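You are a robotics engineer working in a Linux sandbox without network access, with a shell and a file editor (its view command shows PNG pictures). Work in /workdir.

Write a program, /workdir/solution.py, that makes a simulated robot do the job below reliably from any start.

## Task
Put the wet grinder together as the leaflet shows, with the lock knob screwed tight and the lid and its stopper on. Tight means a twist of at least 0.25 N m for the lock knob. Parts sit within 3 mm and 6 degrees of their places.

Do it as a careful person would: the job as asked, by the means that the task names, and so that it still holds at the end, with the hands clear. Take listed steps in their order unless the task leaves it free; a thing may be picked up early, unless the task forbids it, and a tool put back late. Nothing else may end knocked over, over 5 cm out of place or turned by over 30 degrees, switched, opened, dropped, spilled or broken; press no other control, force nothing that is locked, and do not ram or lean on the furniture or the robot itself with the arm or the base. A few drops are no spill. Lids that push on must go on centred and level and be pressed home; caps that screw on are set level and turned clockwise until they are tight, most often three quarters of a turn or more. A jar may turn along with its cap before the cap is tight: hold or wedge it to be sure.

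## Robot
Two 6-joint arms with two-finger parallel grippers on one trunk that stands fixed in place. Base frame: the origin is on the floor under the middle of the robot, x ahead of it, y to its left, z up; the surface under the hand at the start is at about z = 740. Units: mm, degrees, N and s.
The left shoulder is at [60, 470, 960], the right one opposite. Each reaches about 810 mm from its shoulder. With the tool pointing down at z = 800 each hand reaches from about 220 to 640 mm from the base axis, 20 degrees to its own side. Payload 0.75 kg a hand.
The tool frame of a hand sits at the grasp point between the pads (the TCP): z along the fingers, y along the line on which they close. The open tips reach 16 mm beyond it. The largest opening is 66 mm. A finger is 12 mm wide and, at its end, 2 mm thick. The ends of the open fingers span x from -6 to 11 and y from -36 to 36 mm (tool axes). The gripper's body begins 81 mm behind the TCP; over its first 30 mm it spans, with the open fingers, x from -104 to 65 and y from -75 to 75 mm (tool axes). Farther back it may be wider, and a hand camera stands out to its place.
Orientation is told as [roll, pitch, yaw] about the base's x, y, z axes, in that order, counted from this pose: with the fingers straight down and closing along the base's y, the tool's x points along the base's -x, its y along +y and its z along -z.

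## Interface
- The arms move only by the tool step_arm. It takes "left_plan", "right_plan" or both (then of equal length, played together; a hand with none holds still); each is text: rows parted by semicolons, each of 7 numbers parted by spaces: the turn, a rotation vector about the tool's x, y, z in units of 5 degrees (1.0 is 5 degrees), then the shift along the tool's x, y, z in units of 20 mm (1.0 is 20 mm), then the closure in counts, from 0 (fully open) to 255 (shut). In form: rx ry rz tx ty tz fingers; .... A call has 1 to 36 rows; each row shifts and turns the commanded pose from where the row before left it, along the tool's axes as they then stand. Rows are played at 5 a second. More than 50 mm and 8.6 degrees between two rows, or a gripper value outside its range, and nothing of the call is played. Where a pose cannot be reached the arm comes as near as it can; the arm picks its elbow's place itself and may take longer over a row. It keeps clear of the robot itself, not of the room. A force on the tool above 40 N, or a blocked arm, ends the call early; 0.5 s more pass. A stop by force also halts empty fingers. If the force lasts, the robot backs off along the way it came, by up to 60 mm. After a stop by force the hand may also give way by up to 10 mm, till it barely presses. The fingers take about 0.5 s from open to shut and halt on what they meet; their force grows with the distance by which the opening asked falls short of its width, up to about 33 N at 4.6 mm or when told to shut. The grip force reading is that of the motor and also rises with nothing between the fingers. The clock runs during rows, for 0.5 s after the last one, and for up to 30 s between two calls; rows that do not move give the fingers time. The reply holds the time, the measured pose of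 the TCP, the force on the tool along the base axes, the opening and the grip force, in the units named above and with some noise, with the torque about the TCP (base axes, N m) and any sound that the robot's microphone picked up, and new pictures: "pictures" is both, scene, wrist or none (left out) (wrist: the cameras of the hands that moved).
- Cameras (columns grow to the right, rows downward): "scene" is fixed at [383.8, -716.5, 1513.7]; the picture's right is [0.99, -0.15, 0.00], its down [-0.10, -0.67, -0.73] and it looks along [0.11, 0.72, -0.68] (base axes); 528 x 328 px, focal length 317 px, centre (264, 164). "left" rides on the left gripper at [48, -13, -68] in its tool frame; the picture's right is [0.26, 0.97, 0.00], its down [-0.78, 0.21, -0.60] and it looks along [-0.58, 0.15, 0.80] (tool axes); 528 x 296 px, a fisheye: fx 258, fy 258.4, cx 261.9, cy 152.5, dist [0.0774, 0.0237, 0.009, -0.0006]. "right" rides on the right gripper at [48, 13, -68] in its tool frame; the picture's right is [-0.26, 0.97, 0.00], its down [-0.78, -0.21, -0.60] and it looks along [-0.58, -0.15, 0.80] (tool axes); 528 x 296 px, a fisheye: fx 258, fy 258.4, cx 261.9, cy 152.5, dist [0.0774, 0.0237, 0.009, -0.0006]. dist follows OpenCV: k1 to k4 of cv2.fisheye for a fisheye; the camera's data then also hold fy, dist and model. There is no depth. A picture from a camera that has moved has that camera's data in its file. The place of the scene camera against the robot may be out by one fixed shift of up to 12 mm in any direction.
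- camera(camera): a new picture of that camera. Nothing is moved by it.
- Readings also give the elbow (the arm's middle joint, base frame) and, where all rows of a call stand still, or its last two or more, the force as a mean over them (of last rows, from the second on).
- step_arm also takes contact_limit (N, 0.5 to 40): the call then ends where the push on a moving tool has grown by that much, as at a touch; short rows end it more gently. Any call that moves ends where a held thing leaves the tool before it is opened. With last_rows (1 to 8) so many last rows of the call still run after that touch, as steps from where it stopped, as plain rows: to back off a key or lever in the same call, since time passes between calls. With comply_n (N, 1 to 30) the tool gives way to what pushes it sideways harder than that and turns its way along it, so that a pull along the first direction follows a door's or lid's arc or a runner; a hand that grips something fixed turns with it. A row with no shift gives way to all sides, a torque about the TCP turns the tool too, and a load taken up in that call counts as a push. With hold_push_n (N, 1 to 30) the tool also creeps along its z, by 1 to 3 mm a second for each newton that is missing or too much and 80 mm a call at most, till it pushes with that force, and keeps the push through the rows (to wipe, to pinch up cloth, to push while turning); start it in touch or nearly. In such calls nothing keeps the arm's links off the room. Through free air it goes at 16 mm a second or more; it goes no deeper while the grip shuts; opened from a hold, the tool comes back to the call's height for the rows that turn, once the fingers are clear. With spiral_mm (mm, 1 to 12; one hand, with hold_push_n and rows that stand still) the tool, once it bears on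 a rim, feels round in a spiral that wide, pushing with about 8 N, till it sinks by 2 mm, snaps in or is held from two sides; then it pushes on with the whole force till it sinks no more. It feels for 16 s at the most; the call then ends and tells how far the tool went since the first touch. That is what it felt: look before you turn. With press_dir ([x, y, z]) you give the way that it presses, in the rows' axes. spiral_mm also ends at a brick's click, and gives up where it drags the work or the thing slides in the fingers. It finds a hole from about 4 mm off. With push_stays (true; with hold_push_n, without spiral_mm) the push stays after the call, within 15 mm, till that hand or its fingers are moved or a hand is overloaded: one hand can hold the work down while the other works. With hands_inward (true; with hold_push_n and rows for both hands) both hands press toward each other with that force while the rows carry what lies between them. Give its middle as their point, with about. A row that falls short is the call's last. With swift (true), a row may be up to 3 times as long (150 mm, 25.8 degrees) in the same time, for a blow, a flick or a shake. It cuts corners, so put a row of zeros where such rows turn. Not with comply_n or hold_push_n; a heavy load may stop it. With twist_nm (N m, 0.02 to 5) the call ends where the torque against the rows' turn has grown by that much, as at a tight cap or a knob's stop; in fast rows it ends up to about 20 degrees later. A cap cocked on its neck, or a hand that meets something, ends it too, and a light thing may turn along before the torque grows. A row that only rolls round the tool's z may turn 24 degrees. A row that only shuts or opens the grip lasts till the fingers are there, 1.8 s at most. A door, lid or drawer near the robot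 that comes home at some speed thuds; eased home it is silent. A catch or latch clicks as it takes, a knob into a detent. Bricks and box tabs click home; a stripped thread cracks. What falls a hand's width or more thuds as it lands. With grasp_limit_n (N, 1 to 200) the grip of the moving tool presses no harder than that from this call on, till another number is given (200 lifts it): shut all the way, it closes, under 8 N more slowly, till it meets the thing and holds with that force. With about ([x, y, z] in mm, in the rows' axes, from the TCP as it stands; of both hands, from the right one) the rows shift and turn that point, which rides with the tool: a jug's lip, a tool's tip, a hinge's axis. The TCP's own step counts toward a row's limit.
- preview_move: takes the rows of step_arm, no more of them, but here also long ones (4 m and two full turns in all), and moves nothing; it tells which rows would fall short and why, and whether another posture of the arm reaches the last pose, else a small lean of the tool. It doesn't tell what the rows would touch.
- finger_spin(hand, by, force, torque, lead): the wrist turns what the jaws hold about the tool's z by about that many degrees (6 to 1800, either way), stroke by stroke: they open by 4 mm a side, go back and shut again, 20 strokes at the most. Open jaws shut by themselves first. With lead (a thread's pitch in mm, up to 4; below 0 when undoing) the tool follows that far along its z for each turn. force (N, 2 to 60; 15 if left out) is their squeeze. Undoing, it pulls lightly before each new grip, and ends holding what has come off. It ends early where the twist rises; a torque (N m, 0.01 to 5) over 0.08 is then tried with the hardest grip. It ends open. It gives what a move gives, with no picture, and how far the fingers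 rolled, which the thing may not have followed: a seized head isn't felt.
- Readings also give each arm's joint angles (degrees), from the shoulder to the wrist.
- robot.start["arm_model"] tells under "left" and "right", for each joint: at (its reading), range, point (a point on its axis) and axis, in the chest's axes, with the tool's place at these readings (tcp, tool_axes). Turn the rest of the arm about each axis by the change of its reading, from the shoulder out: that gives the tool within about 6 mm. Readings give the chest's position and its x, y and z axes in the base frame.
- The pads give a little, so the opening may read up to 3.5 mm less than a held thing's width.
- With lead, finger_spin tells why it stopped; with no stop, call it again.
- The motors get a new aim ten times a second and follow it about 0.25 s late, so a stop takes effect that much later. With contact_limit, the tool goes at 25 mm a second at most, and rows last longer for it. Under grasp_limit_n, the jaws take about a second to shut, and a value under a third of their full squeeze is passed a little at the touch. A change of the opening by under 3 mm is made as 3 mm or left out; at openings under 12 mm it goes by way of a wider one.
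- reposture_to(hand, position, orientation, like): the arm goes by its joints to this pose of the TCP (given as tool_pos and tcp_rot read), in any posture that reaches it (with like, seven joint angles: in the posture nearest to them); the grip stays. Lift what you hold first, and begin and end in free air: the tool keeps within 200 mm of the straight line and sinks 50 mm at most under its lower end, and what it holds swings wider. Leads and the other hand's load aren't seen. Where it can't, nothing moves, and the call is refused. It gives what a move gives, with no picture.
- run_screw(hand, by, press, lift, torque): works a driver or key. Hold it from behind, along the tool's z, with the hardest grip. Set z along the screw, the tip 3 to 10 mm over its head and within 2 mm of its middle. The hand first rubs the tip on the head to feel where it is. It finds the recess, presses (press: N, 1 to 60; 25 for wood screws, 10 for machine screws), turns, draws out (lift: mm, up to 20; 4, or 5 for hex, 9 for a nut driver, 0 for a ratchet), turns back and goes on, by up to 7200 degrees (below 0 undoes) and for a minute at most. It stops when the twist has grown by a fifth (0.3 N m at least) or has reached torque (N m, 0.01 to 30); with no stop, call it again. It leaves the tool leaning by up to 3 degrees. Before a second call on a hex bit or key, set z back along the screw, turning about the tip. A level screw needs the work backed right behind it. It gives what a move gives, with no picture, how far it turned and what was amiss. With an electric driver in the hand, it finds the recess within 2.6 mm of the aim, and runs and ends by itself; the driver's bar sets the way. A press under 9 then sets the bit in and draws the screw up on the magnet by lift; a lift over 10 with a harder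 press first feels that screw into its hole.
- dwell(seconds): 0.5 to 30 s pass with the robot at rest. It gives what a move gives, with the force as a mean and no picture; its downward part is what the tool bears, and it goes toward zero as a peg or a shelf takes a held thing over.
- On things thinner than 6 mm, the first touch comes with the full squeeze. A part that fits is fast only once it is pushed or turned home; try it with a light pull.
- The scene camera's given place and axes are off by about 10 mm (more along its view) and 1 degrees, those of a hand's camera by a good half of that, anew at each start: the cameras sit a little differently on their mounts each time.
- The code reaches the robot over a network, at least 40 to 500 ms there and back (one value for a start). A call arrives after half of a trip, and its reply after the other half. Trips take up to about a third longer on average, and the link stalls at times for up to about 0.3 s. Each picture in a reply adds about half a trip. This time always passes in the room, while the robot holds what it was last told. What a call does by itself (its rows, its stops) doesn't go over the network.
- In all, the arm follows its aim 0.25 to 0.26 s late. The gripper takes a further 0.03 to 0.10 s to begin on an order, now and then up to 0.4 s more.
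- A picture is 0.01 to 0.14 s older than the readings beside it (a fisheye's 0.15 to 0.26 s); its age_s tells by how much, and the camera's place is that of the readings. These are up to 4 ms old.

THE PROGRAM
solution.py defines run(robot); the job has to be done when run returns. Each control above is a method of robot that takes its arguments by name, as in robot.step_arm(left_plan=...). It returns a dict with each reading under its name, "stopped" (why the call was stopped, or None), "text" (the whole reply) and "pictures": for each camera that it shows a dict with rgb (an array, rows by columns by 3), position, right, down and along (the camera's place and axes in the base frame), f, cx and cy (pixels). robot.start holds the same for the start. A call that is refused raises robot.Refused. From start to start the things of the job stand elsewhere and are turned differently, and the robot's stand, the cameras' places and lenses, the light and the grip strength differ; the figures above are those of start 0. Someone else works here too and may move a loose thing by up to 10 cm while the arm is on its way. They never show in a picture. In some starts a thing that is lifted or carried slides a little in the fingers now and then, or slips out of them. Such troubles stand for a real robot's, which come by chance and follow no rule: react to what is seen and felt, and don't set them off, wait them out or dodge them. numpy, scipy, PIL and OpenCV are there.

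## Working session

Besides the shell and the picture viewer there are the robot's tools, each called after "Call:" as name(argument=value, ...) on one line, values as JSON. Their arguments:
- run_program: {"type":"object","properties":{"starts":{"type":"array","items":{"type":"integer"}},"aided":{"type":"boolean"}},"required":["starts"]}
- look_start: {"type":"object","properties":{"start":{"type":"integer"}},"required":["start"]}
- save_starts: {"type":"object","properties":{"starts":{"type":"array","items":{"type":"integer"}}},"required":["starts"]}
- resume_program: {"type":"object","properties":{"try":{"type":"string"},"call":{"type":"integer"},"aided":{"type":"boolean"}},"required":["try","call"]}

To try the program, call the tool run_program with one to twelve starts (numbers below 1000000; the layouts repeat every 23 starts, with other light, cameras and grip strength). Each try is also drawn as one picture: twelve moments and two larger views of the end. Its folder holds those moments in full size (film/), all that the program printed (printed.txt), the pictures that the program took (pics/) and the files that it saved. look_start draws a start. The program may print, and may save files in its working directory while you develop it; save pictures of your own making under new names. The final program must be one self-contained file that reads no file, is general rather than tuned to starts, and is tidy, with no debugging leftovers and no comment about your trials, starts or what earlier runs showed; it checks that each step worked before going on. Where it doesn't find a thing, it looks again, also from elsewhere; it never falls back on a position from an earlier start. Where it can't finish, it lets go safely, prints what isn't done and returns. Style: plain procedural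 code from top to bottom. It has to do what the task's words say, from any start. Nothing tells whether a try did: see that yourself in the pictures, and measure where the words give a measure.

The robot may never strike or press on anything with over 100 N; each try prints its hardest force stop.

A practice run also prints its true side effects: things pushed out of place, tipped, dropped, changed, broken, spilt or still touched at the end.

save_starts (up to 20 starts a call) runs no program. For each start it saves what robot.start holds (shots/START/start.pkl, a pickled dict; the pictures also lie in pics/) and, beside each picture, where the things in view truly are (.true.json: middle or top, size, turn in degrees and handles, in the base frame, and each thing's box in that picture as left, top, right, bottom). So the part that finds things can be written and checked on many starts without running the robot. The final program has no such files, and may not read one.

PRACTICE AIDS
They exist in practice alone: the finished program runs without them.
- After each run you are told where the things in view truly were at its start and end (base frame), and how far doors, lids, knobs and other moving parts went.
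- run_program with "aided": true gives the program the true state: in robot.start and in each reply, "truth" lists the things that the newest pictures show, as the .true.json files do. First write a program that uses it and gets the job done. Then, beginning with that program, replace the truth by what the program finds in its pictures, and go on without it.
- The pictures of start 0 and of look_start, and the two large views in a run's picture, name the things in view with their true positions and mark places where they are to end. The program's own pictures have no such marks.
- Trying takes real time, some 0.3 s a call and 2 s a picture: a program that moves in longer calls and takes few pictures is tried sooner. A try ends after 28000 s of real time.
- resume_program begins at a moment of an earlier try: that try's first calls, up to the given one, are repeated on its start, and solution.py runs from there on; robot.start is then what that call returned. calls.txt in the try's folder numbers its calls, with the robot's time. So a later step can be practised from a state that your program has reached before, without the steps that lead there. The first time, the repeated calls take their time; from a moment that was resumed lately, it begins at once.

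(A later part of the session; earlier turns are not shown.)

```bash
cd /workdir; cat src/50_planning.py src/55_travel.py
```

```text
# ---------------------------------------------------------------- planning

ALL_ROUND = range(0, 360, 20)
GRIPS = {  # point pinched, directions of lean, width, lowest height for the fingertips, angles of lean, cost
    "post": [((0, 0, 156), (-20, 0, 20), 15, 146, (30, 40, 50, 60), 0)],
    "drum": [((0, 0, 54), ALL_ROUND, 26, 30, (20, 25), 0)],
    "lid": [((0, 0, 80), ALL_ROUND, 48.4, 72.5, range(-10, 41, 10), 0)],
    "stopper": [((0, 0, 23), ALL_ROUND, 18, 16.5, range(-30, 51, 10), 0)],
    "plate": [((0, 0, 11.5), ALL_ROUND, 28, 6.7, range(-30, 51, 10), 0)],
    "ring": [((0, 0, 7), ALL_ROUND, 23.8, 1.7, range(-40, 61, 10), 0)],
    "knob": [((0, 0, 16), ALL_ROUND, 38.5, 8, range(-50, 61, 10), 0)],
    "holder": [(apply(rz(turn), (27, 0, 56)), (turn, turn + 180), 28.4, 30, range(-40, 51, 10), 0) for turn in range(0, 360, 90)],
    "roller": [((0, 0, 23), (90, 270), 50, 14, range(-40, 41, 10), 0)],
    "wiper": [((u, 0, 62), (0, 180), 5, 0, range(-45, 46, 15), u / 30) for u in (35, 45)]
             + [((66, 0, z), (90 + 90 * side,), 5, 0, side * np.arange(30, 91, 15), 1) for z in (36, 48, 60) for side in (-1, 1)],
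}
ROUND = ("drum", "lid", "stopper", "plate", "ring", "knob")
HOVER = 50.0
NEAREST = 160.0
STAND = (190.0, 845.0)  # the arms keep out of the space that is both behind this x and under this z


def other(hand):
    return RIGHT if hand == LEFT else LEFT


def standing(without=()):
    return [(shape_of(name), pose) for name, pose in state.poses.items() if name not in without]


def carried(hand, q):
    """The arm's bodies and the part that it holds."""
    things = arm_things(hand, q, state.arms[hand].opening)
    if hand in state.held:
        name, grasp = state.held[hand]
        things.append((shape_of(name), true_tool(hand, q) @ grasp))
    return things


def obstacles(hand):
    """What the arm must keep clear of: the things on the table, the other arm and what that holds."""
    return standing() + carried(other(hand), state.arms[other(hand)].q)


def gap(moving, things, reach=30.0):
    """The least distance between the moving (shape, pose) bodies and the things, the table or the robot's stand."""
    points = np.concatenate([apply(pose, shape.skin) for shape, pose in moving])
    low, high = points.min(0), points.max(0)
    middles = [apply(pose, shape.middle) for shape, pose in things]
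    near = [thing for thing, middle in zip(things, middles) if norm(middle - middle.clip(low, high)) < thing[0].radius + reach]
    return min(distance(near, points, reach).min(), low[2] - TABLE, (points[:, ::2] - STAND).max(1).min())


def hand_things(tool, opening):
    return [(state.shapes["palm"], tool)] + [(state.shapes["finger"], pose) for pose in finger_poses(tool, opening)]


def grips_of(name):
    """The ways to hold a part: the tool's pose in the part's frame before and after closing, the width, and a cost."""
    kind = kind_of(name)
    if kind not in state.grips:
        state.grips[kind] = []
        for point, azimuths, width, lowest, leans, cost in GRIPS[kind]:
            for azimuth, lean, skew in product(azimuths, leans, (0, -15, 15) if kind == "holder" else (0,)):
                beyond = (point[2] - lowest - 5.2 * abs(np.sin(np.radians(lean)))) / max(np.cos(np.radians(lean)), 0.1)
                pinch = shift(-0.5 if kind == "knob" else -3.2, 0, min(beyond, 5 if skew else 10) - 16)
                tool, closed = (pointing(point, azimuth + turn, lean) @ pinch for turn in (skew, 0))
                skin = np.concatenate([apply(pose, shape.skin) for shape, pose in hand_things(tool, width + 6 + abs(skew) / 3)])
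                if local_distance(shape_of(name), skin).min() > 0.5:
                    extra = (lean / (90 if kind in ("wiper", "post") else 30)) ** 2 + abs(skew) / 2
                    state.grips[kind].append(SimpleNamespace(tool=tool, closed=closed, width=width, cost=cost + extra))
    return state.grips[kind]


def strain(hand, tools):
    """How awkward each tool pose is for the arm; infinite where it cannot be reached."""
    q = joints_for(hand, tools)
    cost = (np.maximum(0, 68 - q[..., 2]) / 22) ** 2 + (q[..., 3] / 60) ** 2 + ((q[..., 4] - 70) / 70) ** 2 + (q[..., 5] / 140) ** 4
    cost += (np.maximum(0, 34 - q[..., 2]) / 4) ** 2 + np.maximum(0, 1.5 - slack(q) / 5) ** 2
    for failed in state.tried:
        cost += 6 * (norm(tools[..., :3, 3] - failed[:3, 3]) < 25) * (np.abs(tools - failed)[..., :3, :3].max((-1, -2)) < 0.3)
    wrist = tools[..., 0, 3] - HAND_LENGTH * tools[..., 0, 2]
    return np.where((slack(q) > 1) & (wrist > NEAREST + 10), cost, np.inf)


def raised(poses, height):
    return poses + (shift(z=height) - np.eye(4))


def grip_costs(hand, name, poses, rise):
    """Cost of each grip at each pose of a part, if the arm can also raise it from there."""
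    grips = grips_of(name)
    tools = np.array(poses)[:, None] @ np.array([grip.tool for grip in grips])
    low, high = strain(hand, tools), strain(hand, raised(tools, rise))
    if name == "knob" and hand == LEFT:
        low[:, [angle(grip.tool[:3, 2], -UP) > 1 for grip in grips]] += 6
    return np.where(np.abs(joints_for(hand, tools) - joints_for(hand, raised(tools, rise))).max(-1) < 60,
                    (low + high) / 2 + [grip.cost for grip in grips], np.inf)


def crowding(hand, tool, width, things, rise):
    """Cost for coming close to things on the way down to a tool pose, and the opening to come with."""
    for spare, cost in ((24, 0), (14, 0.7), (8, 2)):
        opening = min(width + spare, FULL_OPENING)
        bodies = [arm_things(hand, joints_for(hand, raised(tool, z)), opening) for z in (0, 0.4 * rise, rise)]
        body = min(gap(arm[:2], things, 20) for arm in bodies)
        if body < 6:
            break
        tips = gap(bodies[0][2:], things, 6)
        higher = min(gap([(shape, raised(pose, z)) for shape, pose in bodies[0][2:]], things, 6) for z in (5, 0.4 * rise, rise))
        if tips > 0.5 and higher > 2.5:
            return cost + ((20 - body) / 8) ** 2 + ((6 - higher) / 2.5) ** 2, opening
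    return np.inf, FULL_OPENING


def twins_of(name, pose):
    """Poses in which a part is the same as in this one."""
    kind = kind_of(name)
    turns = ALL_ROUND if kind in ROUND else (0, 180) if kind == "holder" else (0,)
    return [pose @ rx(turn) for turn in (-12, 0, 12)] if kind == "roller" else [pose @ rz(turn) for turn in turns]


def plan_carry(hand, name, start, goals, rise, tries=60):
    """The best grip for taking a part from start to one of the goals, with its cost, or None."""
    things, grips = standing([name]), grips_of(name)
    costs = grip_costs(hand, name, [start], HOVER) + grip_costs(hand, name, goals, rise)
    best, known = None, {}
    for k, g in zip(*np.unravel_index(np.argsort(costs, None), costs.shape)):
        if not costs[k, g] < (best.cost if best else np.inf) or tries <= 0:
            break
        if g not in known:
            known[g], tries = crowding(hand, start @ grips[g].tool, grips[g].width, things, HOVER), tries - 1
        if costs[k, g] + known[g][0] < (best.cost if best else np.inf):
            at_goal, tries = crowding(hand, goals[k] @ grips[g].tool, grips[g].width, things, rise), tries - 1
            cost = costs[k, g] + known[g][0] + at_goal[0]
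            if cost < (best.cost if best else np.inf):
                best = SimpleNamespace(cost=cost, grip=grips[g], goal=goals[k], opening=known[g][1], release=at_goal[1])
    return best


def free_spots(name):
    """Level, free places on the table between the arms, the handiest first."""
    shape, things = shape_of(name), standing((name, "board", "mat"))
    foot = norm(shape.skin[:, :2]).max() + 4
    spots = []
    for x in np.arange(max(state.table_edge + 12, STAND[0] + 40) + foot, 520, 12):
        for y in np.arange(-200, 200, 12):
            heights = support(np.c_[circle(foot, 16) + (x, y), np.zeros(16)])
            room = distance(things, np.array([[x, y, heights[0] + z] for z in (10, 40, 70)]), 150).min() - shape.radius
            far = [norm((x, y) - SHOULDER[hand][:2]) for hand in HANDS]
            if np.ptp(heights) == 0 and room > 10 and max(far) < 690:
                cost = (np.maximum(0, np.array(far) - 520) ** 2).sum() / 60 ** 2 + (max(0, 70 - room) / 30) ** 2
                spots.append((cost + (max(0, 300 - x) / 30) ** 2, x, y))
    chosen = []
    for _, x, y in sorted(spots):
        if all(np.hypot(x - u, y - v) > 22 for u, v in chosen):
            chosen.append((x, y))
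    return chosen


def plan_relay(name, goals, rise):
    """A place where the right hand can put a part down and the left hand can take it on to a goal."""
    turns = {"roller": range(0, 360, 20), "holder": range(0, 180, 15)}.get(kind_of(name), (0,))
    start = state.poses[name]
    onward, fetch = grip_costs(LEFT, name, goals, rise).min(0), grip_costs(RIGHT, name, [start], HOVER)
    places = [set_down(name, shift(x, y) @ rz(turn)) for x, y in free_spots(name)[:14] for turn in turns]
    bounds = [(onward + grip_costs(LEFT, name, [place], HOVER)).min() + (fetch + grip_costs(RIGHT, name, twins_of(name, place), HOVER)).min()
              for place in places]
    best, tried = None, 0
    for k in np.argsort(bounds):
        if not bounds[k] < (best.total - 1 if best else np.inf) or (best and tried > 12):
            break
        tried += 1
        second = plan_carry(LEFT, name, places[k], goals, rise, 14)
        first = second and plan_carry(RIGHT, name, start, twins_of(name, places[k]), HOVER, 30)
        if first and first.cost + second.cost < (best.total if best else np.inf):
            best, first.total = first, first.cost + second.cost
    return best


def handy_grips(hand, name, poses, rise, count):
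    """The best few grips for a part at one of the poses."""
    things, grips, found = standing([name]), grips_of(name), {}
    costs = grip_costs(hand, name, poses, rise)
    for k, g in zip(*np.unravel_index(np.argsort(costs, None)[:90], costs.shape)):
        if np.isfinite(costs[k, g]) and g not in found and len(found) < count:
            cost, opening = crowding(hand, poses[k] @ grips[g].tool, grips[g].width, things, rise)
            if np.isfinite(cost):
                found[g] = SimpleNamespace(cost=costs[k, g] + cost, grip=grips[g], goal=poses[k], opening=opening, release=opening)
    return list(found.values())


def hands_apart(give, take, width):
    """The least gap between two hands on one part, as the one comes and the other leaves."""
    wide, backs = min(width + 22, FULL_OPENING), [shift(z=-back) for back in (0, 20, 45)]
    cases = [(hand_things(give @ back, wide), hand_things(take, width)) for back in backs]
    cases += [(hand_things(take @ back, wide), hand_things(give, width)) for back in backs]
    return min(distance(still, np.concatenate([apply(pose, shape.skin) for shape, pose in moving])).min() for moving, still in cases)


def meeting_place(name, give, take):
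    """The cost and the pose of a part at which both arms can hold it by these tool poses."""
    turns = np.array([rz(yaw) @ ry(pitch) @ rx(roll) for yaw in range(0, 360, 20) for pitch in (-30, 0, 30) for roll in range(-60, 61, 30)])
    poses = np.concatenate([shift(x, y, z) @ turns for x in (300, 380) for y in (-110, -30) for z in (940, 1040)])
    costs = sum(strain(hand, poses @ tool @ shift(z=-back)) for hand, tool in ((RIGHT, give), (LEFT, take)) for back in (0, HOVER)) / 2
    costs += (angle(poses[:, :3, 2], UP) / 50) ** 2
    things = standing([name])
    for k in np.argsort(costs)[:40]:
        if np.isfinite(costs[k]):
            right, left = ([arm_things(hand, joints_for(hand, poses[k] @ tool @ shift(z=-back)), FULL_OPENING) for back in (0, HOVER)]
                           for hand, tool in ((RIGHT, give), (LEFT, take)))
            if min([gap(arm, things, 40) for arm in right + left] + [gap(right[0][:1], left[0], 40), gap(left[0][:1], right[0], 40)]) > 35:
                return costs[k], poses[k]
    return np.inf, None


def plan_handover(name, goals, rise):
    """The right hand's grip from which the left can best take a part on to a goal, and where they meet."""
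    gives = handy_grips(RIGHT, name, [state.poses[name]], HOVER, 50)
    twins = [rx(turn) for turn in range(-120, 121, 30)] if kind_of(name) == "roller" else [np.eye(4)]
    pairs = []
    for give, take, twin in product(gives, handy_grips(LEFT, name, goals, rise, 20), twins):
        if 55 < angle(give.grip.tool[:3, 2], (twin @ take.grip.tool)[:3, 2]) < 150:
            pairs.append((give.cost + take.cost, give, take, twin))
    best, tried = None, 0
    for cost, give, take, twin in sorted(pairs, key=lambda pair: pair[0]):
        if best and (tried > 25 or cost > best.total):
            break
        apart = hands_apart(give.grip.tool, twin @ take.grip.tool, take.grip.width)
        if apart > 5:
            more, place = meeting_place(name, give.grip.tool, twin @ take.grip.tool)
            cost, tried = cost + more + (max(0, 15 - apart) / 4) ** 2, tried + 1
            if cost < (best.total if best else np.inf):
                best = SimpleNamespace(total=cost, give=give, take=take, twin=twin, place=place)
    return best


def plan_drag():
    """How far to draw the base toward the left arm, which cannot reach over the post from above where it stands."""
    base, shape = state.poses["base"], shape_of("base")
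    outline = apply(base, np.r_[shape.skin, shape.skin[shape.skin[:, 2] < 14] * (1, 1, 0.3)])
    things = standing(("base", "post"))
    free, choices = distance(things, outline).min(), []
    for slant in range(-40, 21, 5):
        for length in range(0, 240, 6):
            step = -length * line_of_sight(bearing(LEFT, base[:3, 3]) - slant, 0)
            if distance(things, outline + step).min() < min(9, free - 0.5) or base[0, 3] + step[0] < state.table_edge + 140:
                break
            far = norm((base[:3, 3] + step - SHOULDER[LEFT])[:2])
            choices.append(((max(0, far - 490) / 15) ** 2 + (slant / 20) ** 2 + length / 40, step))
    return min(choices, key=lambda choice: choice[0], default=(0, np.zeros(3)))[1]


# ---------------------------------------------------------------- travelling and looking

MARGIN = 25.0
LEVERS = np.array([10.0, 11.0, 8.0, 4.0, 4.0, 2.0])


def room(hand, q, things):
    """How far the arm is from the things, the trunk and the bounds of its work space."""
    moving = carried(hand, q)
    x, y, z = np.array([apply(moving[1][1], (0, 0, depth)) for depth in (0, -HAND_LENGTH)]).T
    return min(gap(moving, things), x.min() - NEAREST + MARGIN, 780 - np.abs(y).max(), 1500 - z.max())


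def righted(hand, q, allowed):
    """Joint angles changed so that a heavy part, which would swing in the fingers, leans no more than allowed."""
    if not state.arms[hand].load:
        return q
    tool = true_tool(hand, q)
    axis = (tool @ state.held[hand][1])[:3, 2]
    return joints_for(hand, nudge(tool, tool[:3, 3], np.r_[0, 0, 0, unit(np.cross(axis, UP)) * max(0, angle(axis, UP) - allowed)]))


def way_between(hand, a, b):
    """Joint angles along the straight way from a to b."""
    allowed = max(angle((true_tool(hand, q) @ state.held[hand][1])[:3, 2], UP) for q in (a, b)) + 2 if hand in state.held else 0
    return np.array([righted(hand, q, allowed) for q in np.linspace(a, b, int(norm((b - a) * LEVERS) / 20) + 2)])


def passable(hand, a, b, things, ends, widening):
    """Whether the way between two sets of joint angles keeps its margin, which may shrink toward tight ends."""
    way = way_between(hand, a, b)
    if slack(way).min() < min(0, slack(a), slack(b)) - 0.1 or np.abs(np.diff(way, axis=0)).max() > 15:
        return False
    if not all(can_lift(hand, q) for q in way[np.maximum.accumulate(way[:, 1]) - way[:, 1] > 1.5] if state.arms[hand].load):
        return False
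    for k in np.argsort(np.arange(len(way)) * 0.618 % 1)[::-1]:
        needed = min([MARGIN] + [free - 1.5 + widening * norm((way[k] - end) * LEVERS) for end, free in ends])
        if room(hand, way[k], things) < needed:
            return False
    return True


def route(hand, goal, widening, count):
    """Corners of a free way to these joint angles, or None; count places are tried as corners."""
    start, things = state.arms[hand].q, obstacles(hand)
    ends = [(start, max(room(hand, start, things), -3)), (goal, room(hand, goal, things))]
    if ends[1][1] < 1:
        return None
    if passable(hand, start, goal, things, ends, widening):
        return [start, goal]
    nodes = []
    for q in (start, goal):
        tool = true_tool(hand, q)
        nodes += [joints_for(hand, pose) for z in (30, 70, 130, 200) for pose in (raised(tool, z), tool @ shift(z=-z))]
        nodes += [q - (0, up, out, 0, 0, 0) for up, out in ((8, 0), (20, 0), (35, 0), (20, -15), (40, -30))]
    for share, width in state.random.uniform((-0.2, 0.2), (1.2, 1.3), (count, 2)):
        nodes.append(start + np.clip(share, 0, 1) * (goal - start) + width * state.random.normal((0, -18, 5, 0, 0, 0), (15, 14, 18, 12, 20, 15)))
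    nodes = [righted(hand, q, 1) for q in nodes]
    nodes = [start, goal] + [q for q in nodes if slack(q) > 1 and room(hand, q, things) > min(MARGIN, ends[0][1], ends[1][1])]
    lengths, checked = norm((np.array(nodes)[:, None] - nodes) * LEVERS), set()
    lengths += 40 + count * (lengths / 400) ** 2
    while len(checked) < 1.5 * count:
        before = dijkstra(lengths, indices=1, return_predecessors=True)[1]
        if before[0] < 0:
            break
        chain = [0]
        while chain[-1] != 1:
            chain.append(before[chain[-1]])
        for a, b in zip(chain, chain[1:]):
            if (a, b) not in checked:
                checked.add((a, b))
                if not passable(hand, nodes[a], nodes[b], things, ends, widening):
                    lengths[a, b] = lengths[b, a] = np.inf
                    break
        else:
            return [nodes[k] for k in chain]
    return None


def travel(hand, *poses):
    """Takes the tool to the first of the poses to which there is a free way."""
    arm, goals = state.arms[hand], [joints_for(hand, pose) for pose in poses]
    steady(hand)
    for (widening, count), goal in product(((0.08, 90), (0.01, 90), (0.01, 400)), goals):
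        corners = slack(goal) >= 0 and route(hand, goal, widening, count)
        if corners:
            way = np.concatenate([way_between(hand, a, b) for a, b in zip(corners, corners[1:])])
            if follow(hand, timed(hand, way, 0.6 if arm.load else 1))["stopped"] or np.abs(arm.q - goal).max() > 6:
                relax(hand)
                state.tried.append(true_tool(hand, goal))
                raise Trouble("the %s arm was stopped on its way" % hand)
            return
    state.tried += poses
    raise Trouble("no free way for the %s arm" % hand)


def park(hand):
    place = (300, -SENSE[hand] * 400, 1080)
    if norm(tool_pose(hand)[:3, 3] - place) > 20:
        travel(hand, pointing(place, bearing(hand, place), 5))


def pictures(*hands):
    """New pictures from the cameras of these hands, at rest."""
    reply = play({hand: [state.arms[hand].aim] * 2 for hand in hands}, pictures="wrist")
    return [make_view(hand, reply["pictures"][hand]) for hand in hands]


def viewpoints(hand, points, direction, away, things):
    """The best tool poses from which the camera sees the points, from about so far away and about along a direction."""
    middle, eye, sight = np.mean(points, 0), lens(hand)[:3, 3], unit((-0.42, -0.12 * SENSE[hand], 0.9))
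    turns = np.array([pointing(middle, bearing(hand, middle) + azimuth, lean, spin) for azimuth in range(-90, 91, 15)
                      for lean in range(0, 106, 15) for spin in range(-150, 151, 30)])
    scales = np.array([1.0, 1.25, 1.6, 2.1])
    tools = np.concatenate([turns @ frame(-eye - away * scale * sight) for scale in scales])
    costs = 0.5 * strain(hand, tools) + np.repeat(3 * (scales - 1), len(turns))
    costs += (angle(tools[:, :3, :3] @ sight, direction) / 20) ** 2 + norm((joints_for(hand, tools) - state.arms[hand].q) * LEVERS) / 1500
    found = []
    for k in np.argsort(costs)[:1500]:
        if np.isinf(costs[k]) or len(found) > 40 or (len(found) > 3 and costs[k] > min(found)[0]):
            break
        if room(hand, joints_for(hand, tools[k]), things) > MARGIN:
            found.append((costs[k] + 12 * (1 - unhidden(things, points, apply(tools[k], eye)).mean()), k))
    return [tools[k] for _, k in sorted(found)[:4]]


def line_of_sight(azimuth, dip):
    return (rz(azimuth) @ ry(dip))[:3, 0]


def look(hand, points, direction, away):
    travel(hand, *viewpoints(hand, points, direction, away, obstacles(hand)))
    return pictures(hand)[0]
```

```bash
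cd /workdir; cat src/60_survey.py src/65_handling.py
```

```text
# ---------------------------------------------------------------- surveying the table

SURVEY = {  # place of the tool, direction of its lean from the arm's own, lean, spin
    LEFT: [((300, 330, 1090), 0, 5, 0), ((330, 520, 980), -10, 10, 60), ((330, 540, 940), 30, 25, 140),
           ((480, 440, 1000), 35, 20, 70), ((520, 440, 960), -35, 35, -20), ((620, 380, 960), -30, 50, -110),
           ((450, 400, 1000), 0, 0, -160), ((380, 330, 1060), -40, 25, -130), ((420, 200, 1090), 20, 10, -60),
           ((480, 180, 1080), 30, 45, 10), ((440, 60, 1080), -10, 35, 60), ((330, 190, 1090), 0, 5, 20),
           ((300, 300, 1030), -10, 10, 30)],
    RIGHT: [((300, -330, 1050), 0, 5, 0), ((330, -520, 960), 10, 10, -60), ((330, -500, 920), -30, 25, -140),
            ((480, -420, 960), -35, 20, -70), ((520, -420, 920), 35, 35, 20), ((620, -340, 940), 30, 50, 110),
            ((450, -350, 960), 0, 0, 160), ((380, -300, 1000), 40, 25, 130), ((520, -240, 1040), -20, 10, 60),
            ((620, -220, 1020), -10, 45, -10), ((440, -220, 1030), 10, 25, -60), ((320, -240, 980), 10, 5, -50),
            ((290, -110, 990), 0, 10, 70)],
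}
THINGS = ("board", "mat", "leaflet", "base", "drum", "lid", "roller 1", "roller 2", "wiper 1", "wiper 2", "holder",
          "plate", "stopper", "knob", "ring")


def survey():
    """Takes pictures of the table with both hands, from above all that stands on it."""
    views = []
    for stations in zip(*SURVEY.values()):
        paths = {}
        for hand, (place, azimuth, lean, spin) in zip(SURVEY, stations):
            goal = joints_for(hand, pointing(place, bearing(hand, place) + azimuth, lean, spin))
            paths[hand] = timed(hand, [state.arms[hand].aim, goal])
        count = max(map(len, paths.values()))
        if play({hand: path + path[-1:] * (count - len(path)) for hand, path in paths.items()})["stopped"]:
            raise Trouble("an arm was stopped while looking round")
        views += pictures(*HANDS)
    return views


def turn_to_vents(pose, views):
    """The base's pose turned so that its x axis, along which the post's flat lies, runs through the vents."""
    y, z = np.meshgrid(np.arange(-26, 27, 2.0), np.arange(28, 82.0))
    patch, evidence = np.dstack([np.full_like(y, 122), y, z]), np.zeros(2)
    for quarter in range(4):
        face = apply(pose @ rz(90 * quarter), patch)
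        for view in views:
            way, pixels = view.pose[:3, 3] - face[27, 13], project(view, face)
            sharpness = unit(way) @ (pose @ rz(90 * quarter))[:3, 0] * view.focal[0] / norm(way)
            if sharpness > 0.35 and sample(view.clear, pixels).min() > 0.9:
                rows = sample(view.rgb.astype(np.float32), pixels).mean(1)
                light = np.log(rows.sum(1) + 30)
                ripple = np.std((light - np.convolve(light, np.ones(9) / 9, "same"))[5:-5])
                red = np.percentile(likeness("red", view.hand, rows), 70)
                evidence[quarter % 2] += sharpness ** 2 * np.clip(red * ripple / 0.03 - 1, -1, 1)
    return pose if evidence[0] > evidence[1] else pose @ rz(90)


def note(name, pose):
    state.poses[name] = pose
    if name == "base":
        state.poses.update({"post": pose}, **{part: pose @ seat for part, seat in state.mounted.items()})
    if name == "leaflet":
        state.poses["leaflet 2"], state.poses["leaflet 3"] = pose @ shift(y=-200), pose @ shift(y=200)


def nearer_hand(point):
    return LEFT if point[1] > 0 else RIGHT


def look_around(point, away, turn=0):
    """Pictures of a place from three sides."""
    hand = nearer_hand(point)
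    park(other(hand))
    spots = np.c_[circle(60, 8), np.zeros(8)] + point
    return [look(hand, spots, line_of_sight(bearing(hand, point) + turn + azimuth, 60), away) for azimuth in (-100, 20, 140)]


def find(name, views):
    """Finds a thing in the pictures; where they leave a doubt it looks closer, and then all over the table."""
    places = [(x, y, TABLE + 30) for y in (-250, 0, 400) for x in (380, 620)]
    state.poses.pop(name, None)
    for attempt in range(5):
        pose, share = search(name, views)
        if share > SIGNS[kind_of(name)][4] - 0.04 * (attempt + 1):
            return note(name, turn_to_vents(pose, views) if name == "base" else pose)
        if attempt % 2 == 0 and share > 0.15:
            views = views + look_around(apply(pose, shape_of(name).middle), 150 + shape_of(name).radius, 40 * attempt)
        else:
            views = [view for place in places for view in look_around(np.array(place), 280, 40 * attempt)]
    raise Trouble("the %s was not found" % name)


def take_stock():
    """Calibrates both arms and their cameras, and finds everything on the table."""
    views = survey()
    calibrate(views)
    balance_colours(views)
    find_jaws(views)
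    state.table_edge = table_edge(views)
    doubtful = []
    for name in THINGS:
        pose, share = search(name, views)
        if share > 0:
            note(name, turn_to_vents(pose, views) if name == "base" else pose)
        if share < SIGNS[kind_of(name)][4] - 0.04 and name not in ("board", "mat", "leaflet"):
            doubtful.append(name)
    for name in doubtful:
        find(name, views)


# ---------------------------------------------------------------- picking up and putting down

WEIGHTS = {"drum": 14.0, "roller": 4.7, "lid": 1.0}


def move(hand, goal, pace=0.5):
    """A straight move that is not meant to touch anything."""
    reply = glide(hand, goal, pace)
    if reply["stopped"]:
        raise Trouble("the %s arm was stopped: %s" % (hand, reply["stopped"]))


def lose(name, reason):
    """Gives up a part's known pose, keeping only where to look for it."""
    state.lost[name] = state.poses.pop(name)[:3, 3]
    raise Trouble(reason)


def confirm(hand, name):
    """Fits a resting part to a new picture; if it is not where it was, its place is forgotten."""
    pose, share = fit(name, state.poses[name], pictures(hand), looseness(name, state.poses[name], 4))
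    if share < 0.4 * SIGNS[kind_of(name)][4]:
        lose(name, "the %s is not where it was" % name)
    note(name, pose)


def measure_grasp(hand, views):
    """Fits the held part's pose in the hand."""
    name, grasp = state.held[hand]
    grasp, share = fit(name, grasp, views, (3, 1, 3, 2, 5, 2), hand, pivot=inv(grasp)[:3, 3])
    state.held[hand] = name, grasp
    return share


def close_on(hand, name, grip):
    """Shuts the fingers and checks by their opening that they have the part."""
    set_grip(hand, SHUT, grasp_limit_n=10 if name == "ring" else 200)
    hold_still(hand, 4)
    if not -5 < state.arms[hand].opening - grip.width < 4:
        open_to(hand, grip.width + 14)
        state.tried.append(tool_pose(hand))
        raise Trouble("the %s hand did not get hold of the %s" % (hand, name))


def check_arrival(hand, goal, allowed):
    if norm(offset(hand, goal, (0, 0, 0))[:3]) > allowed:
        relax(hand)
        state.tried.append(goal)
        raise Trouble("the %s hand was held up short of its goal" % hand)


def take_as_held(hand, name, pose, grip):
    """Notes a part as held; the closing fingers have centred it between them."""
    slip = inv(pose @ grip.tool) @ tool_pose(hand)
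    state.held[hand] = name, shift(-slip[0, 3], 0, -slip[2, 3]) @ inv(grip.closed)
    set_load(hand, WEIGHTS.get(kind_of(name), 0.0))


def pick_up(hand, name, plan):
    set_grip(hand, OPEN)
    travel(hand, raised(state.poses[name] @ plan.grip.tool, HOVER))
    confirm(hand, name)
    state.arms[hand].grip = closure_for(plan.opening)
    move(hand, raised(state.poses[name] @ plan.grip.tool, 20))
    confirm(hand, name)
    goal = state.poses[name] @ plan.grip.tool
    settle(hand, raised(goal, 20), tolerance=(1.5, 1.5, 5), tries=3)
    descend(hand, goal, step=5, tolerance=1.0)
    settle(hand, goal, tolerance=(1.2, 1.2, 1), tries=4)
    check_arrival(hand, goal, 6)
    close_on(hand, name, plan.grip)
    state.origins[hand] = state.poses.pop(name)
    take_as_held(hand, name, state.origins[hand], plan.grip)
    move(hand, raised(tool_pose(hand), HOVER), 0.3)
    measure_grasp(hand, pictures(hand))


def let_go(hand, opening, rise):
    """Takes the part's weight off the arm, opens the fingers and raises them off the part."""
    name, grasp = state.held.pop(hand)
    state.poses[name] = tool_pose(hand) @ grasp
    set_load(hand, 0.0)
    open_to(hand, opening)
    move(hand, raised(tool_pose(hand), rise), 0.4)


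def put_down(hand, place, opening):
    """Stands the held part on the table."""
    name = state.held[hand][0]
    travel(hand, raised(place @ inv(state.held[hand][1]), HOVER))
    measure_grasp(hand, pictures(hand))
    goal = place @ inv(state.held[hand][1])
    move(hand, raised(goal, 14))
    descend(hand, raised(goal, -5), step=3, push=3, tolerance=2)
    check_arrival(hand, goal, 10)
    let_go(hand, opening, HOVER)
    state.poses[name] = set_down(name, frame(state.poses[name][:3, 3], place[:3, :3]))


def put_aside(hand):
    """Stands the held part where it came from, or wherever else the hand can put it."""
    name, grasp = state.held[hand]
    places = [set_down(name, shift(x, y) @ rz(turn)) for x, y in free_spots(name) for turn in range(0, 360, 30)]
    places = np.array(([state.origins[hand]] if hand in state.origins else []) + places).reshape(-1, 4, 4)
    tools = places @ inv(grasp)
    costs = strain(hand, tools) + strain(hand, raised(tools, HOVER)) + 5 * (np.arange(len(places)) > 0)
    for k in np.argsort(costs)[:min(60, np.isfinite(costs).sum())]:
        cost, opening = crowding(hand, tools[k], state.arms[hand].opening, standing(), HOVER)
        if np.isfinite(cost):
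            return put_down(hand, places[k], opening)
    raise Trouble("no place to put the %s down" % name)


def hand_over(name, plan):
    """The right hand holds its part out, and the left hand takes it."""
    travel(RIGHT, plan.place @ inv(state.held[RIGHT][1]))
    measure_grasp(RIGHT, pictures(RIGHT))
    part, grip = tool_pose(RIGHT) @ state.held[RIGHT][1] @ plan.twin, plan.take.grip
    set_grip(LEFT, OPEN)
    travel(LEFT, part @ grip.tool @ shift(z=-HOVER))
    for back in (22, 0):
        part, share = fit(name, part, pictures(LEFT), (2.5, 2.5, 2.5, 1, 1, 1))
        if share < 0.15:
            raise Trouble("the left camera does not see the %s in the right hand" % name)
        state.arms[LEFT].grip = closure_for(grip.width + 20)
        move(LEFT, part @ grip.tool @ shift(z=-back), 0.3)
    settle(LEFT, part @ grip.tool, tolerance=(1, 1, 1))
    check_arrival(LEFT, part @ grip.tool, 6)
    close_on(LEFT, name, grip)
    take_as_held(LEFT, name, part, grip)
    del state.held[RIGHT]
    state.origins.clear()
    set_load(RIGHT, 0.0)
    relax(LEFT)
    open_to(RIGHT, grip.width + 20)
    move(RIGHT, tool_pose(RIGHT) @ shift(z=-HOVER), 0.4)
    measure_grasp(LEFT, pictures(LEFT))


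def locate_base():
    """Fits the base to pictures that the free hands take from both sides."""
    base, views = state.poses["base"], []
    for hand, azimuth in product([hand for hand in HANDS if hand not in state.held], (-25, 35)):
        sight = line_of_sight(bearing(hand, base[:3, 3]) + azimuth, 35)
        views.append(look(hand, apply(base, [(0, 0, z) for z in (140, 180, 220)]) - 20 * sight, sight, 240))
    pose, share = fit("base", base, views, (5, 5, 0.7, 0.3, 0.3, 9))
    if share < 0.45:
        for name in ["post", *state.mounted]:
            state.poses.pop(name)
        try:
            find("base", views)
            pose = state.poses["base"]
        finally:
            note("base", base)
        if state.mounted:
            pose = min((pose @ rz(turn) for turn in range(0, 360, 90)), key=lambda turned: angle(turned[:3, 0], base[:3, 0]))
    note("base", pose)
    pose = fit("base", pose, views, (2, 2, 0.7, 0.3, 0.3, 2))[0]
    note("base", fit("post", pose, views, (1.5, 1.5, 0.7, 0.2, 0.2, 0))[0])
    state.lost.pop("base", None)


def draw_base(step):
    """Slides the base by its post, low down so that it cannot tip."""
    base, arm = state.poses["base"], state.arms[LEFT]
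    turned_base = frame(base[:3, 3]) @ rz(heading(-step))
    plan = plan_carry(LEFT, "post", turned_base, [frame(step) @ turned_base], 10)
    if plan is None:
        raise Trouble("no way to take hold of the post")
    grip = turned_base @ plan.grip.tool
    set_grip(LEFT, OPEN)
    travel(LEFT, grip @ shift(z=-70))
    seen, share = fit("post", base, pictures(LEFT), (4, 4, 0.7, 0.2, 0.2, 0))
    if share < 0.2:
        raise Trouble("the base is not where it was")
    grip = frame(seen[:3, 3] - base[:3, 3]) @ grip
    move(LEFT, grip)
    settle(LEFT, grip, tolerance=(1.5, 1.5, 2), tries=3)
    close_on(LEFT, "post", plan.grip)
    for _ in range(int(norm(step) / 5) + 20):
        gone = (tool_pose(LEFT) - grip)[:3, 3] @ unit(step)
        if gone > norm(step) - 3:
            break
        change = joints_for(LEFT, frame(unit(step) * min(gone + 12, norm(step))) @ grip) - arm.q
        if play({LEFT: timed_again(LEFT, np.linspace(arm.aim, arm.aim + 0.8 * change, 3)[1:])})["stopped"]:
            break
    note("base", frame((tool_pose(LEFT) - grip)[:3, 3] * (1, 1, 0)) @ seen)
    open_to(LEFT, FULL_OPENING)
    move(LEFT, tool_pose(LEFT) @ shift(z=-70))


def bring_base_near():
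    """Draws the base into the left arm's reach; it may turn as it slides, so this goes by short pulls."""
    for attempt in range(6):
        locate_base()
        step = plan_drag()
        if norm(step) < 20 or attempt == 5:
            return
        park(RIGHT)
        draw_base(step / np.ceil(norm(step) / 100))
```

```bash
cd /workdir; cat src/70_fitting_parts.py src/80_job.py src/dev.py; cat /tmp/t_plan.py
```

```text
# ---------------------------------------------------------------- putting parts in place

SEATS = {  # the parts in their order, with their poses on the base
    "drum": shift(z=138), "holder": shift(z=167), "roller 1": shift(-59, 0, 188), "roller 2": rz(180) @ shift(-59, 0, 188),
    "wiper 1": rz(90) @ shift(18.1, 0, 155), "wiper 2": rz(270) @ shift(18.1, 0, 155), "plate": shift(z=229),
    "ring": shift(z=245), "knob": shift(z=257), "lid": shift(z=226), "stopper": shift(z=303.5),
}
STAGES = {  # what a part is lined up with, its point that goes in; over its seat: where it is clear, may catch, is to go
    "drum": ("post", (0, 0, 0), 131, (131, 90), -5), "holder": ("post", (0, 0, 45), 102, (57, 45, 16), -4),
    "roller": ("holder", (38, 0, 0), 50, (50,), 21), "wiper": ("holder", (4, 0, 22), 52, (52,), -4),
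    "plate": ("post", (0, 0, 0), 40, (40,), 3), "ring": ("post", (0, 0, 0), 24, (24,), 3),
    "knob": ("post", (0, 0, 0), 12, (15,), 3), "lid": ("drum", (0, 0, 0), 55, (8,), -5),
    "stopper": ("lid", (0, 0, 0), 11, (11,), -4),
}
APPROACH = 25.0


def sharpness(view, point, radius):
    """How well a picture tells a thing's place: fully across the line of sight, along it by the thing's size."""
    way = point - view.pose[:3, 3]
    return np.eye(3) - np.outer(unit(way), unit(way)) * (1 - 0.5 * min(1, radius / norm(way)) ** 2)


def misplacement(name, target, views):
    """How far the held part truly is from where the arm's angles put it, measured against its target."""
    part, shifts = tool_pose(LEFT) @ state.held[LEFT][1], (2.5, 2.5, 2.5, 0, 0, 0)
    weights, total, found = 0.01 * np.eye(3), np.zeros(3), 0.0
    for view in views:
        seen, share = fit(name, part, [view], shifts)
        goal, goal_share = fit(target, state.poses[target], [view], shifts)
        found = max(found, goal_share)
        if share > 0.2 and (goal_share > 0.4 or view.hand == RIGHT):
            weight = sharpness(view, part[:3, 3], shape_of(name).radius) * (1 if goal_share > 0.25 else 0.2)
            weights += weight
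            total += weight @ ((seen - part) - (goal - state.poses[target]) * (goal_share > 0.25))[:3, 3]
    if found < 0.15:
        state.lost["base"] = state.poses["base"][:3, 3]
        raise Trouble("the %s is not where it was" % target)
    return np.linalg.solve(weights, total)


def watch(name, goal, azimuth):
    """Brings the right camera to where it sees the held part and its target from the side."""
    target, point, clear, _, low = STAGES[kind_of(name)]
    skin = apply(state.poses[target], shape_of(target).skin)
    part = apply(raised(goal, clear + 8), shape_of(name).skin)
    middle = apply(raised(goal, clear), (point[0], 0, 0))
    points = np.concatenate([cloud[np.argsort(norm(cloud - middle))[:40:2]] for cloud in (skin, part)])
    things = obstacles(RIGHT) + arm_things(LEFT, joints_for(LEFT, raised(goal, low) @ inv(state.held[LEFT][1])), FULL_OPENING)
    sight = line_of_sight(bearing(RIGHT, middle) + azimuth, 0 if name == "drum" else 28)
    travel(RIGHT, *viewpoints(RIGHT, points, sight, 130 + 0.8 * shape_of(name).radius, things))


def line_up(name, goal):
    """Holds the part over its place and measures with both cameras how far off it truly is."""
    target, point, clear, _, _ = STAGES[kind_of(name)]
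    travel(LEFT, raised(goal, clear + APPROACH) @ inv(state.held[LEFT][1]))
    descend(LEFT, raised(goal, clear + 10) @ inv(state.held[LEFT][1]), apply(state.held[LEFT][1], point))
    views = []
    for azimuth in (40, -40):
        watch(name, goal, azimuth)
        views += pictures(RIGHT)
    views += pictures(LEFT)
    measure_grasp(LEFT, views)
    error = misplacement(name, target, views)
    print("   error", error, "views %.0f apart" % angle(*[v.pose[:3, 3] - tool_pose(LEFT)[:3, 3] for v in views[:2]]))
    return frame(-error) @ goal


def lower_into_place(name, goal):
    """Lowers the held part; where it catches it is raised a little and tried again, feeling round for the way in."""
    _, point, _, catches, low = STAGES[kind_of(name)]
    grasp = state.held[LEFT][1]

    def tool_at(height, aside=(0, 0)):
        return shift(*aside, height) @ goal @ inv(grasp), apply(grasp, point)

    for catch in catches:
        descend(LEFT, *tool_at(catch + 5), step=5, push=6, tolerance=0.8)
        for aside in np.r_[np.zeros((2, 2)), circle(1.5, 5), circle(2.8, 7)]:
            settle(LEFT, *tool_at(catch + 3, aside), (0.45, 0.45, 2))
            miss = offset(LEFT, *tool_at(catch + 3, aside))
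            short = descend(LEFT, *tool_at(max(catch - 6, low), aside), step=2, tolerance=0.4)
            print("   [%d] at %d aside %s miss %s short %.1f push %.1f" % (state.robot.n, catch, aside, miss.round(1), short, push_of(LEFT)))
            if not short or short + max(catch - 6, low) < max(catch - 3.5, 2):
                goal = shift(*aside) @ goal
                break
        else:
            raise Trouble("the %s does not go into its place" % name)
    for push in (5, 11):
        height = low + descend(LEFT, *tool_at(low), push=push, tolerance=0.8)
        print("   [%d] on: height %.1f push %.1f" % (state.robot.n, height, push_of(LEFT)), offset(LEFT, *tool_at(0)))
        if height < max(low, 0) + (7.5 if name == "knob" else 4):
            return
    raise Trouble("the %s stays %.0f mm too high" % (name, height))


def fetch(name):
    """One step toward having a part in the left hand; what that cannot reach well, the right hand brings over."""
    _, _, clear, _, low = STAGES[kind_of(name)]
    low = max(low, 0)
    goals, rise = raised(np.array(twins_of(name, state.poses["base"] @ SEATS[name])), low), clear + APPROACH - low
    handed = kind_of(name) in ("roller", "wiper")
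    if RIGHT in state.held:
        if not handed:
            state.relayed.add(name)
            return put_down(RIGHT, state.transfer.goal, state.transfer.release)
        plan = state.transfer.take
    else:
        if name not in state.poses:
            find(name, look_around(state.lost[name], 200 + shape_of(name).radius))
        plan = plan_carry(LEFT, name, state.poses[name], goals, rise)
        if plan is None or (plan.cost > 8 and name not in state.relayed and name not in ("drum", "lid")):
            state.transfer = (plan_handover if handed else plan_relay)(name, goals, rise)
            if state.transfer and (plan is None or state.transfer.total < plan.cost + 4):
                park(LEFT)
                return pick_up(RIGHT, name, state.transfer.give if handed else state.transfer)
        if plan is None:
            lose(name, "no way to fetch the %s" % name)
    state.seat, state.release = inv(state.poses["base"]) @ raised(plan.goal, -low), plan.release
    if RIGHT in state.held:
        hand_over(name, state.transfer)
        park(RIGHT)
    else:
        park(RIGHT)
        pick_up(LEFT, name, plan)
    checkpoint(name + " held")


# ---------------------------------------------------------------- the lock knob

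STROKE = 140.0
PITCH = 1.25
TWIST = 0.5  # N m at the wrist, whose own friction takes about 0.13 of it


def roll_wrist(to, pace, **options):
    """Rolls the left wrist to an angle; lower angles are clockwise from above."""
    arm = state.arms[LEFT]
    aims = np.linspace(arm.aim, np.r_[arm.aim[:5], to], int(abs(to - arm.aim[5]) / pace) + 2)[1:]
    stopped = play({LEFT: aims}, **options)["stopped"]
    if stopped:
        anchor(LEFT)
    return stopped


def over_knob(height):
    return pointing(state.poses["knob"][:3, 3] + (0, 0, 24 + height), heading(tool_pose(LEFT)[:3, 1]) - 90, 0)


def regrip_knob():
    """Rolls the open left hand back and takes hold of the knob on the stud."""
    miss = offset(LEFT, over_knob(0), (0, 0, 0))
    if norm(miss[:3]) > 6 or norm(miss[3:]) > 6:
        set_grip(LEFT, OPEN)
        if abs(miss[2]) < 25:
            move(LEFT, raised(tool_pose(LEFT), 35), 0.4)
        place = over_knob(30)[:3, 3]
        travel(LEFT, pointing(place, bearing(LEFT, place), 0))
        pose, share = fit("knob", state.poses["knob"], pictures(LEFT), (4, 4, 2, 0.7, 0.7, 30))
        if share < 0.12:
            del state.mounted["knob"]
            lose("knob", "the knob has left the stud")
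        state.poses["knob"] = pose
        move(LEFT, over_knob(0), 0.3)
    if roll_wrist(STROKE, 22):
        raise Trouble("the left wrist could not roll back")
    pose, share = fit("knob", state.poses["knob"], pictures(LEFT), (2, 2, 1, 0.3, 0.3, 10))
    if share > 0.2:
        state.poses["knob"] = pose
    settle(LEFT, over_knob(0), tolerance=(1.2, 1.2, 1.5), tries=4)
    close_on(LEFT, "knob", grips_of("knob")[0])


def tighten():
    """Leans the wrist clockwise by small steps; tells whether the knob has taken the full twist."""
    arm = state.arms[LEFT]
    for _ in range(12):
        step = np.clip(5 * (TWIST + 0.05 - arm.torque[2]), 0.6, 2.2)
        play({LEFT: [arm.aim - (0, 0, 0, 0, 0, step)] * 2})
        print("      q6 %.1f lag %.1f torque %.2f" % (arm.q[5], arm.q[5] - arm.aim[5], arm.torque[2]))
        if arm.torque[2] >= TWIST:
            return True
    return False


def screw_down():
    """Turns the knob on the stud clockwise, stroke by stroke, till it is tight."""
    arm, seat = state.arms[LEFT], state.poses["base"] @ state.mounted["knob"]
    park(RIGHT)
    for _ in range(18):
        if arm.grip != SHUT:
            regrip_knob()
        start, height = arm.q[5], (state.poses["knob"] - seat)[2, 3]
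        if height > 5 and push_of(LEFT) < 2:
            step_toward(LEFT, raised(tool_pose(LEFT), -2), (0, 0, 0), (1.5, 1.5, 0.7))
        stopped = start > 10 - STROKE and roll_wrist(-STROKE, 10, twist_nm=0.35)
        tight = (stopped or arm.torque[2] > 0.35) and arm.opening > 30 and tighten()
        print("   [%d] knob %.1f high, turned %.0f, push %.1f torque %.2f" % (state.robot.n, height, start - arm.q[5], push_of(LEFT), arm.torque[2]))
        state.poses["knob"] = shift(z=PITCH * (arm.q[5] - start) / 360) @ state.poses["knob"] @ rz(arm.q[5] - start)
        open_to(LEFT, 56)
        if tight:
            move(LEFT, raised(tool_pose(LEFT), HOVER), 0.4)
            if height > 7:
                raise Trouble("the knob jams too high up")
            return
    raise Trouble("the knob does not get tight")


# ---------------------------------------------------------------- the job

def check_seat(name):
    """Looks whether a part sits in its place; a roller's stone shows against the drum's only if it hangs too high."""
    seat, views = state.poses["base"] @ state.mounted[name], pictures(LEFT)
    pose, share = fit(name, seat, views, (2, 2, 6, 2, 2, 3))
    if share > 0.25 and (pose - seat)[2, 3] > 7:
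        del state.mounted[name]
        state.poses[name] = pose
        raise Trouble("the %s sits too high" % name)
    if share < 0.12 and kind_of(name) != "roller":
        del state.mounted[name]
        lose(name, "the %s is not in its place" % name)


def put_on(name):
    """Puts the part that the left hand holds in its place."""
    goal = line_up(name, state.poses["base"] @ state.seat)
    checkpoint(name + " lined up")
    lower_into_place(name, goal)
    if name in ("lid", "stopper"):
        press(LEFT, 23)
    state.mounted[name] = state.seat
    if name == "knob":
        knob = tool_pose(LEFT) @ state.held[LEFT][1]
        if angle(tool_pose(LEFT)[:3, 2], -UP) > 6:
            let_go(LEFT, state.release, HOVER)
        state.held.clear()
        state.poses[name] = frame(knob[:3, 3]) @ rz(heading(knob[:3, 0]))
    else:
        let_go(LEFT, state.release, HOVER)
        note("base", state.poses["base"])
        check_seat(name)


def mount(name):
    for _ in range(8):
        if "base" in state.lost:
            locate_base()
        if name in state.mounted:
            return screw_down() if name == "knob" else None
        if LEFT in state.held:
            put_on(name)
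        else:
            fetch(name)
    raise Trouble("the %s does not get into the left hand" % name)


def recover():
    """Brings both hands to rest, draws the empty ones back and raises what is held clear of the grinder."""
    for hand in sorted(HANDS, key=lambda hand: hand in state.held):
        steady(hand)
        hold_still(hand, 4)
        if hand in state.held:
            name, grasp = state.held[hand]
            x, y, z = (tool_pose(hand) @ grasp - state.poses["base"] @ SEATS[name])[:3, 3]
            rise = STAGES[kind_of(name)][2] + APPROACH - z if np.hypot(x, y) < 15 else 30
            if 0 < rise and z < 200:
                glide(hand, raised(tool_pose(hand), rise), 0.3)
        elif room(hand, state.arms[hand].q, obstacles(hand)) < MARGIN:
            open_to(hand, state.arms[hand].opening + 8)
            glide(hand, tool_pose(hand) @ shift(z=-40), 0.4)


def persist(step, *arguments):
    """Does a step, going on from wherever a trouble has left it; after the same trouble twice it takes a new grip."""
    troubles = []
    while True:
        try:
            if troubles:
                recover()
                for hand, (name, _) in list(state.held.items()):
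                    if troubles.count(troubles[-1]) == 2 and kind_of(name) != "wiper":
                        park(other(hand))
                        put_aside(hand)
            return step(*arguments)
        except (Trouble, state.robot.Refused) as trouble:
            print("Trouble: %s." % trouble)
            checkpoint("trouble %d" % state.robot.n)
            troubles.append(str(trouble).translate(dict.fromkeys(b"0123456789")))
            if len(troubles) > 11 or troubles.count(troubles[-1]) > (1 if "not found" in troubles[-1] else 4):
                raise Trouble(trouble) from trouble


def clear_hands():
    """Puts down whatever is still held and takes both hands away from the table."""
    for hand in sorted(HANDS, key=lambda hand: hand in state.held):
        if hand in state.held:
            put_aside(hand)
        park(hand)


def work():
    left = [name for name in SEATS if name not in state.mounted]
    try:
        if "base" not in state.poses:
            persist(take_stock)
            checkpoint("stock")
        if not state.mounted and not state.held:
            persist(bring_base_near)
            checkpoint("base")
        while left:
            persist(mount, left[0])
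            checkpoint(left.pop(0) + " on")
        persist(clear_hands)
        print("DONE")
    except Trouble:
        print("Not done: %s." % ", ".join(left))
        try:
            persist(lambda: (recover(), clear_hands()))
        except Trouble:
            print("The hands could not be cleared.")
import pickle, time, os, sys, base64, zlib, traceback
np.set_printoptions(precision=2, suppress=True, linewidth=200)
T0=time.time()
def dlog(name, **kw):
    with open('log.pkl','ab') as f: pickle.dump((name, kw), f)
def snapshot():
    return {k:v for k,v in vars(state).items() if k not in ('robot','shapes','grips')}
def pp(T): return np.r_[T[:3,3],heading(T[:2,0]),angle(T[:3,2],UP)].round(1)
class Spy:
    def __init__(s, robot): s.r=robot; s.start=robot.start; s.Refused=robot.Refused; s.n=0; s.last=robot.start; dlog('start',reply=robot.start)
    def __getattr__(s, k):
        f=getattr(s.r,k)
        def g(**kw):
            r=f(**kw); s.n+=1; s.last=r
            dlog(k, n=s.n, args=kw, reply=dict(r), aims={h:a.aim.copy() for h,a in state.arms.items() if hasattr(a,'aim')}, state=snapshot() if r.get('pictures') else None)
            if r.get('stopped'): print('   [%d] stopped: %s'%(s.n,r['stopped']))
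            for l in r['text'].split('\n'):
                if 'sound' in l or 'fell short' in l or 'heard' in l: print('   [%d]'%s.n,l[:200])
            return r
        return g
def checkpoint(tag):
    dlog('checkpoint',tag=tag,n=state.robot.n,state=snapshot(),reply={}); print('== %s: call %d t %.0f cpu %.0f wall %.0f'%(tag,state.robot.n,state.robot.last.get('t',0),time.process_time(),time.time()-T0),flush=True)
def restore(robot):
    robot=Spy(robot); state.robot,state.shapes,state.grips=robot,make_shapes(),{}
    n,s=pickle.loads(zlib.decompress(base64.b64decode(RESUME))); vars(state).update(s); robot.n=n; take_readings(robot.start); return robot
def traced(name,fmt):
    f=globals()[name]
    def g(*a,**k):
        r=f(*a,**k); t=fmt(r,*a,**k)
        if t: print('   [%d] %s %s'%(state.robot.n,name,t),flush=True)
        return r
    globals()[name]=g
def tracing():
    traced('search',lambda r,n,v:len(v)!=26 and '%s %s %.2f'%(n,pp(r[0]),r[1]))
    traced('fit',lambda r,n,p,v,s,c=None,**k: sys._getframe(2).f_code.co_name not in ('search','refine','<genexpr>','<listcomp>','find_jaws') and '%s in %s by %s: %.2f d %s'%(n,sys._getframe(2).f_code.co_name,''.join(x.hand[0] for x in v),r[1],np.r_[apply(r[0],shape_of(n).middle)-apply(p,shape_of(n).middle),untwist(r[0]@inv(p))[3:]].round(1)))
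    traced('close_on',lambda r,h,n,g:'%s %s opening %.1f'%(h,n,state.arms[h].opening))
    traced('plan_drag',lambda r:'%s from %s'%(r,pp(state.poses['base'])))
    traced('draw_base',lambda r,s:'%s'%pp(state.poses['base']))
exec(open('/workdir/dv.py').read())
def desc(h,T): return 'lean %.0f q %s'%(angle(T[:3,2],-UP),joints_for(h,T).round().astype(int))
names=sys.argv[1].split(',')
for s in map(int,sys.argv[2:]):
    if glob.glob('runs/012_start%d'%s): session('012_start%d'%s)
    else: sviews(s)
    state.poses,state.table_edge=pickle.load(open(f'tmp/poses_{s}.pkl','rb')); P=state.poses
    st=plan_drag(); B=P['base']; d0=norm((B[:3,3]-SHOULDER[LEFT])[:2]); note('base',frame(st)@B); B=P['base']
    print('S',s,'d %.0f->%.0f'%(d0,norm((B[:3,3]-SHOULDER[LEFT])[:2])),end=' ')
    t0=time.time()
    for n in ('drum','holder','roller 1','roller 2','wiper 1','wiper 2','plate','ring','knob','lid','stopper'):
        _,_,clear,_,low=STAGES[kind_of(n)]; low=max(low,0); goals,rise=raised(np.array(twins_of(n,B@SEATS[n])),low),clear+APPROACH-low
        if kind_of(n) in names or names==['all']:
            if n in('drum','lid'): p=plan_carry(LEFT,n,P[n],goals,rise); t=p and '%.0f'%p.cost
            elif kind_of(n) in('roller','wiper'):
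                p=plan_handover(n,goals,rise); t=p and '%.0f'%p.total
                if 0: t+='\n      at %s give %s %s take %s %s seat %s\n'%(pp(p.place).round(),p.give.grip.tool[:3,3].round(),desc(RIGHT,p.place@p.give.grip.tool),p.take.grip.tool[:3,3].round(),desc(LEFT,p.place@p.twin@p.take.grip.tool),desc(LEFT,p.take.goal@p.take.grip.tool))
            else:
                p=plan_carry(LEFT,n,P[n],goals,rise); t=p and 'L%.0f'%p.cost
                if not p or p.cost>8: q=plan_relay(n,goals,rise); t=(t or '')+(q and '/%.0f'%q.total or '/NONE')
            print(' ',n[:3],t or 'NONE',end='')
        P[n]=B@SEATS[n]
    print(' %.0fs'%(time.time()-t0))
```

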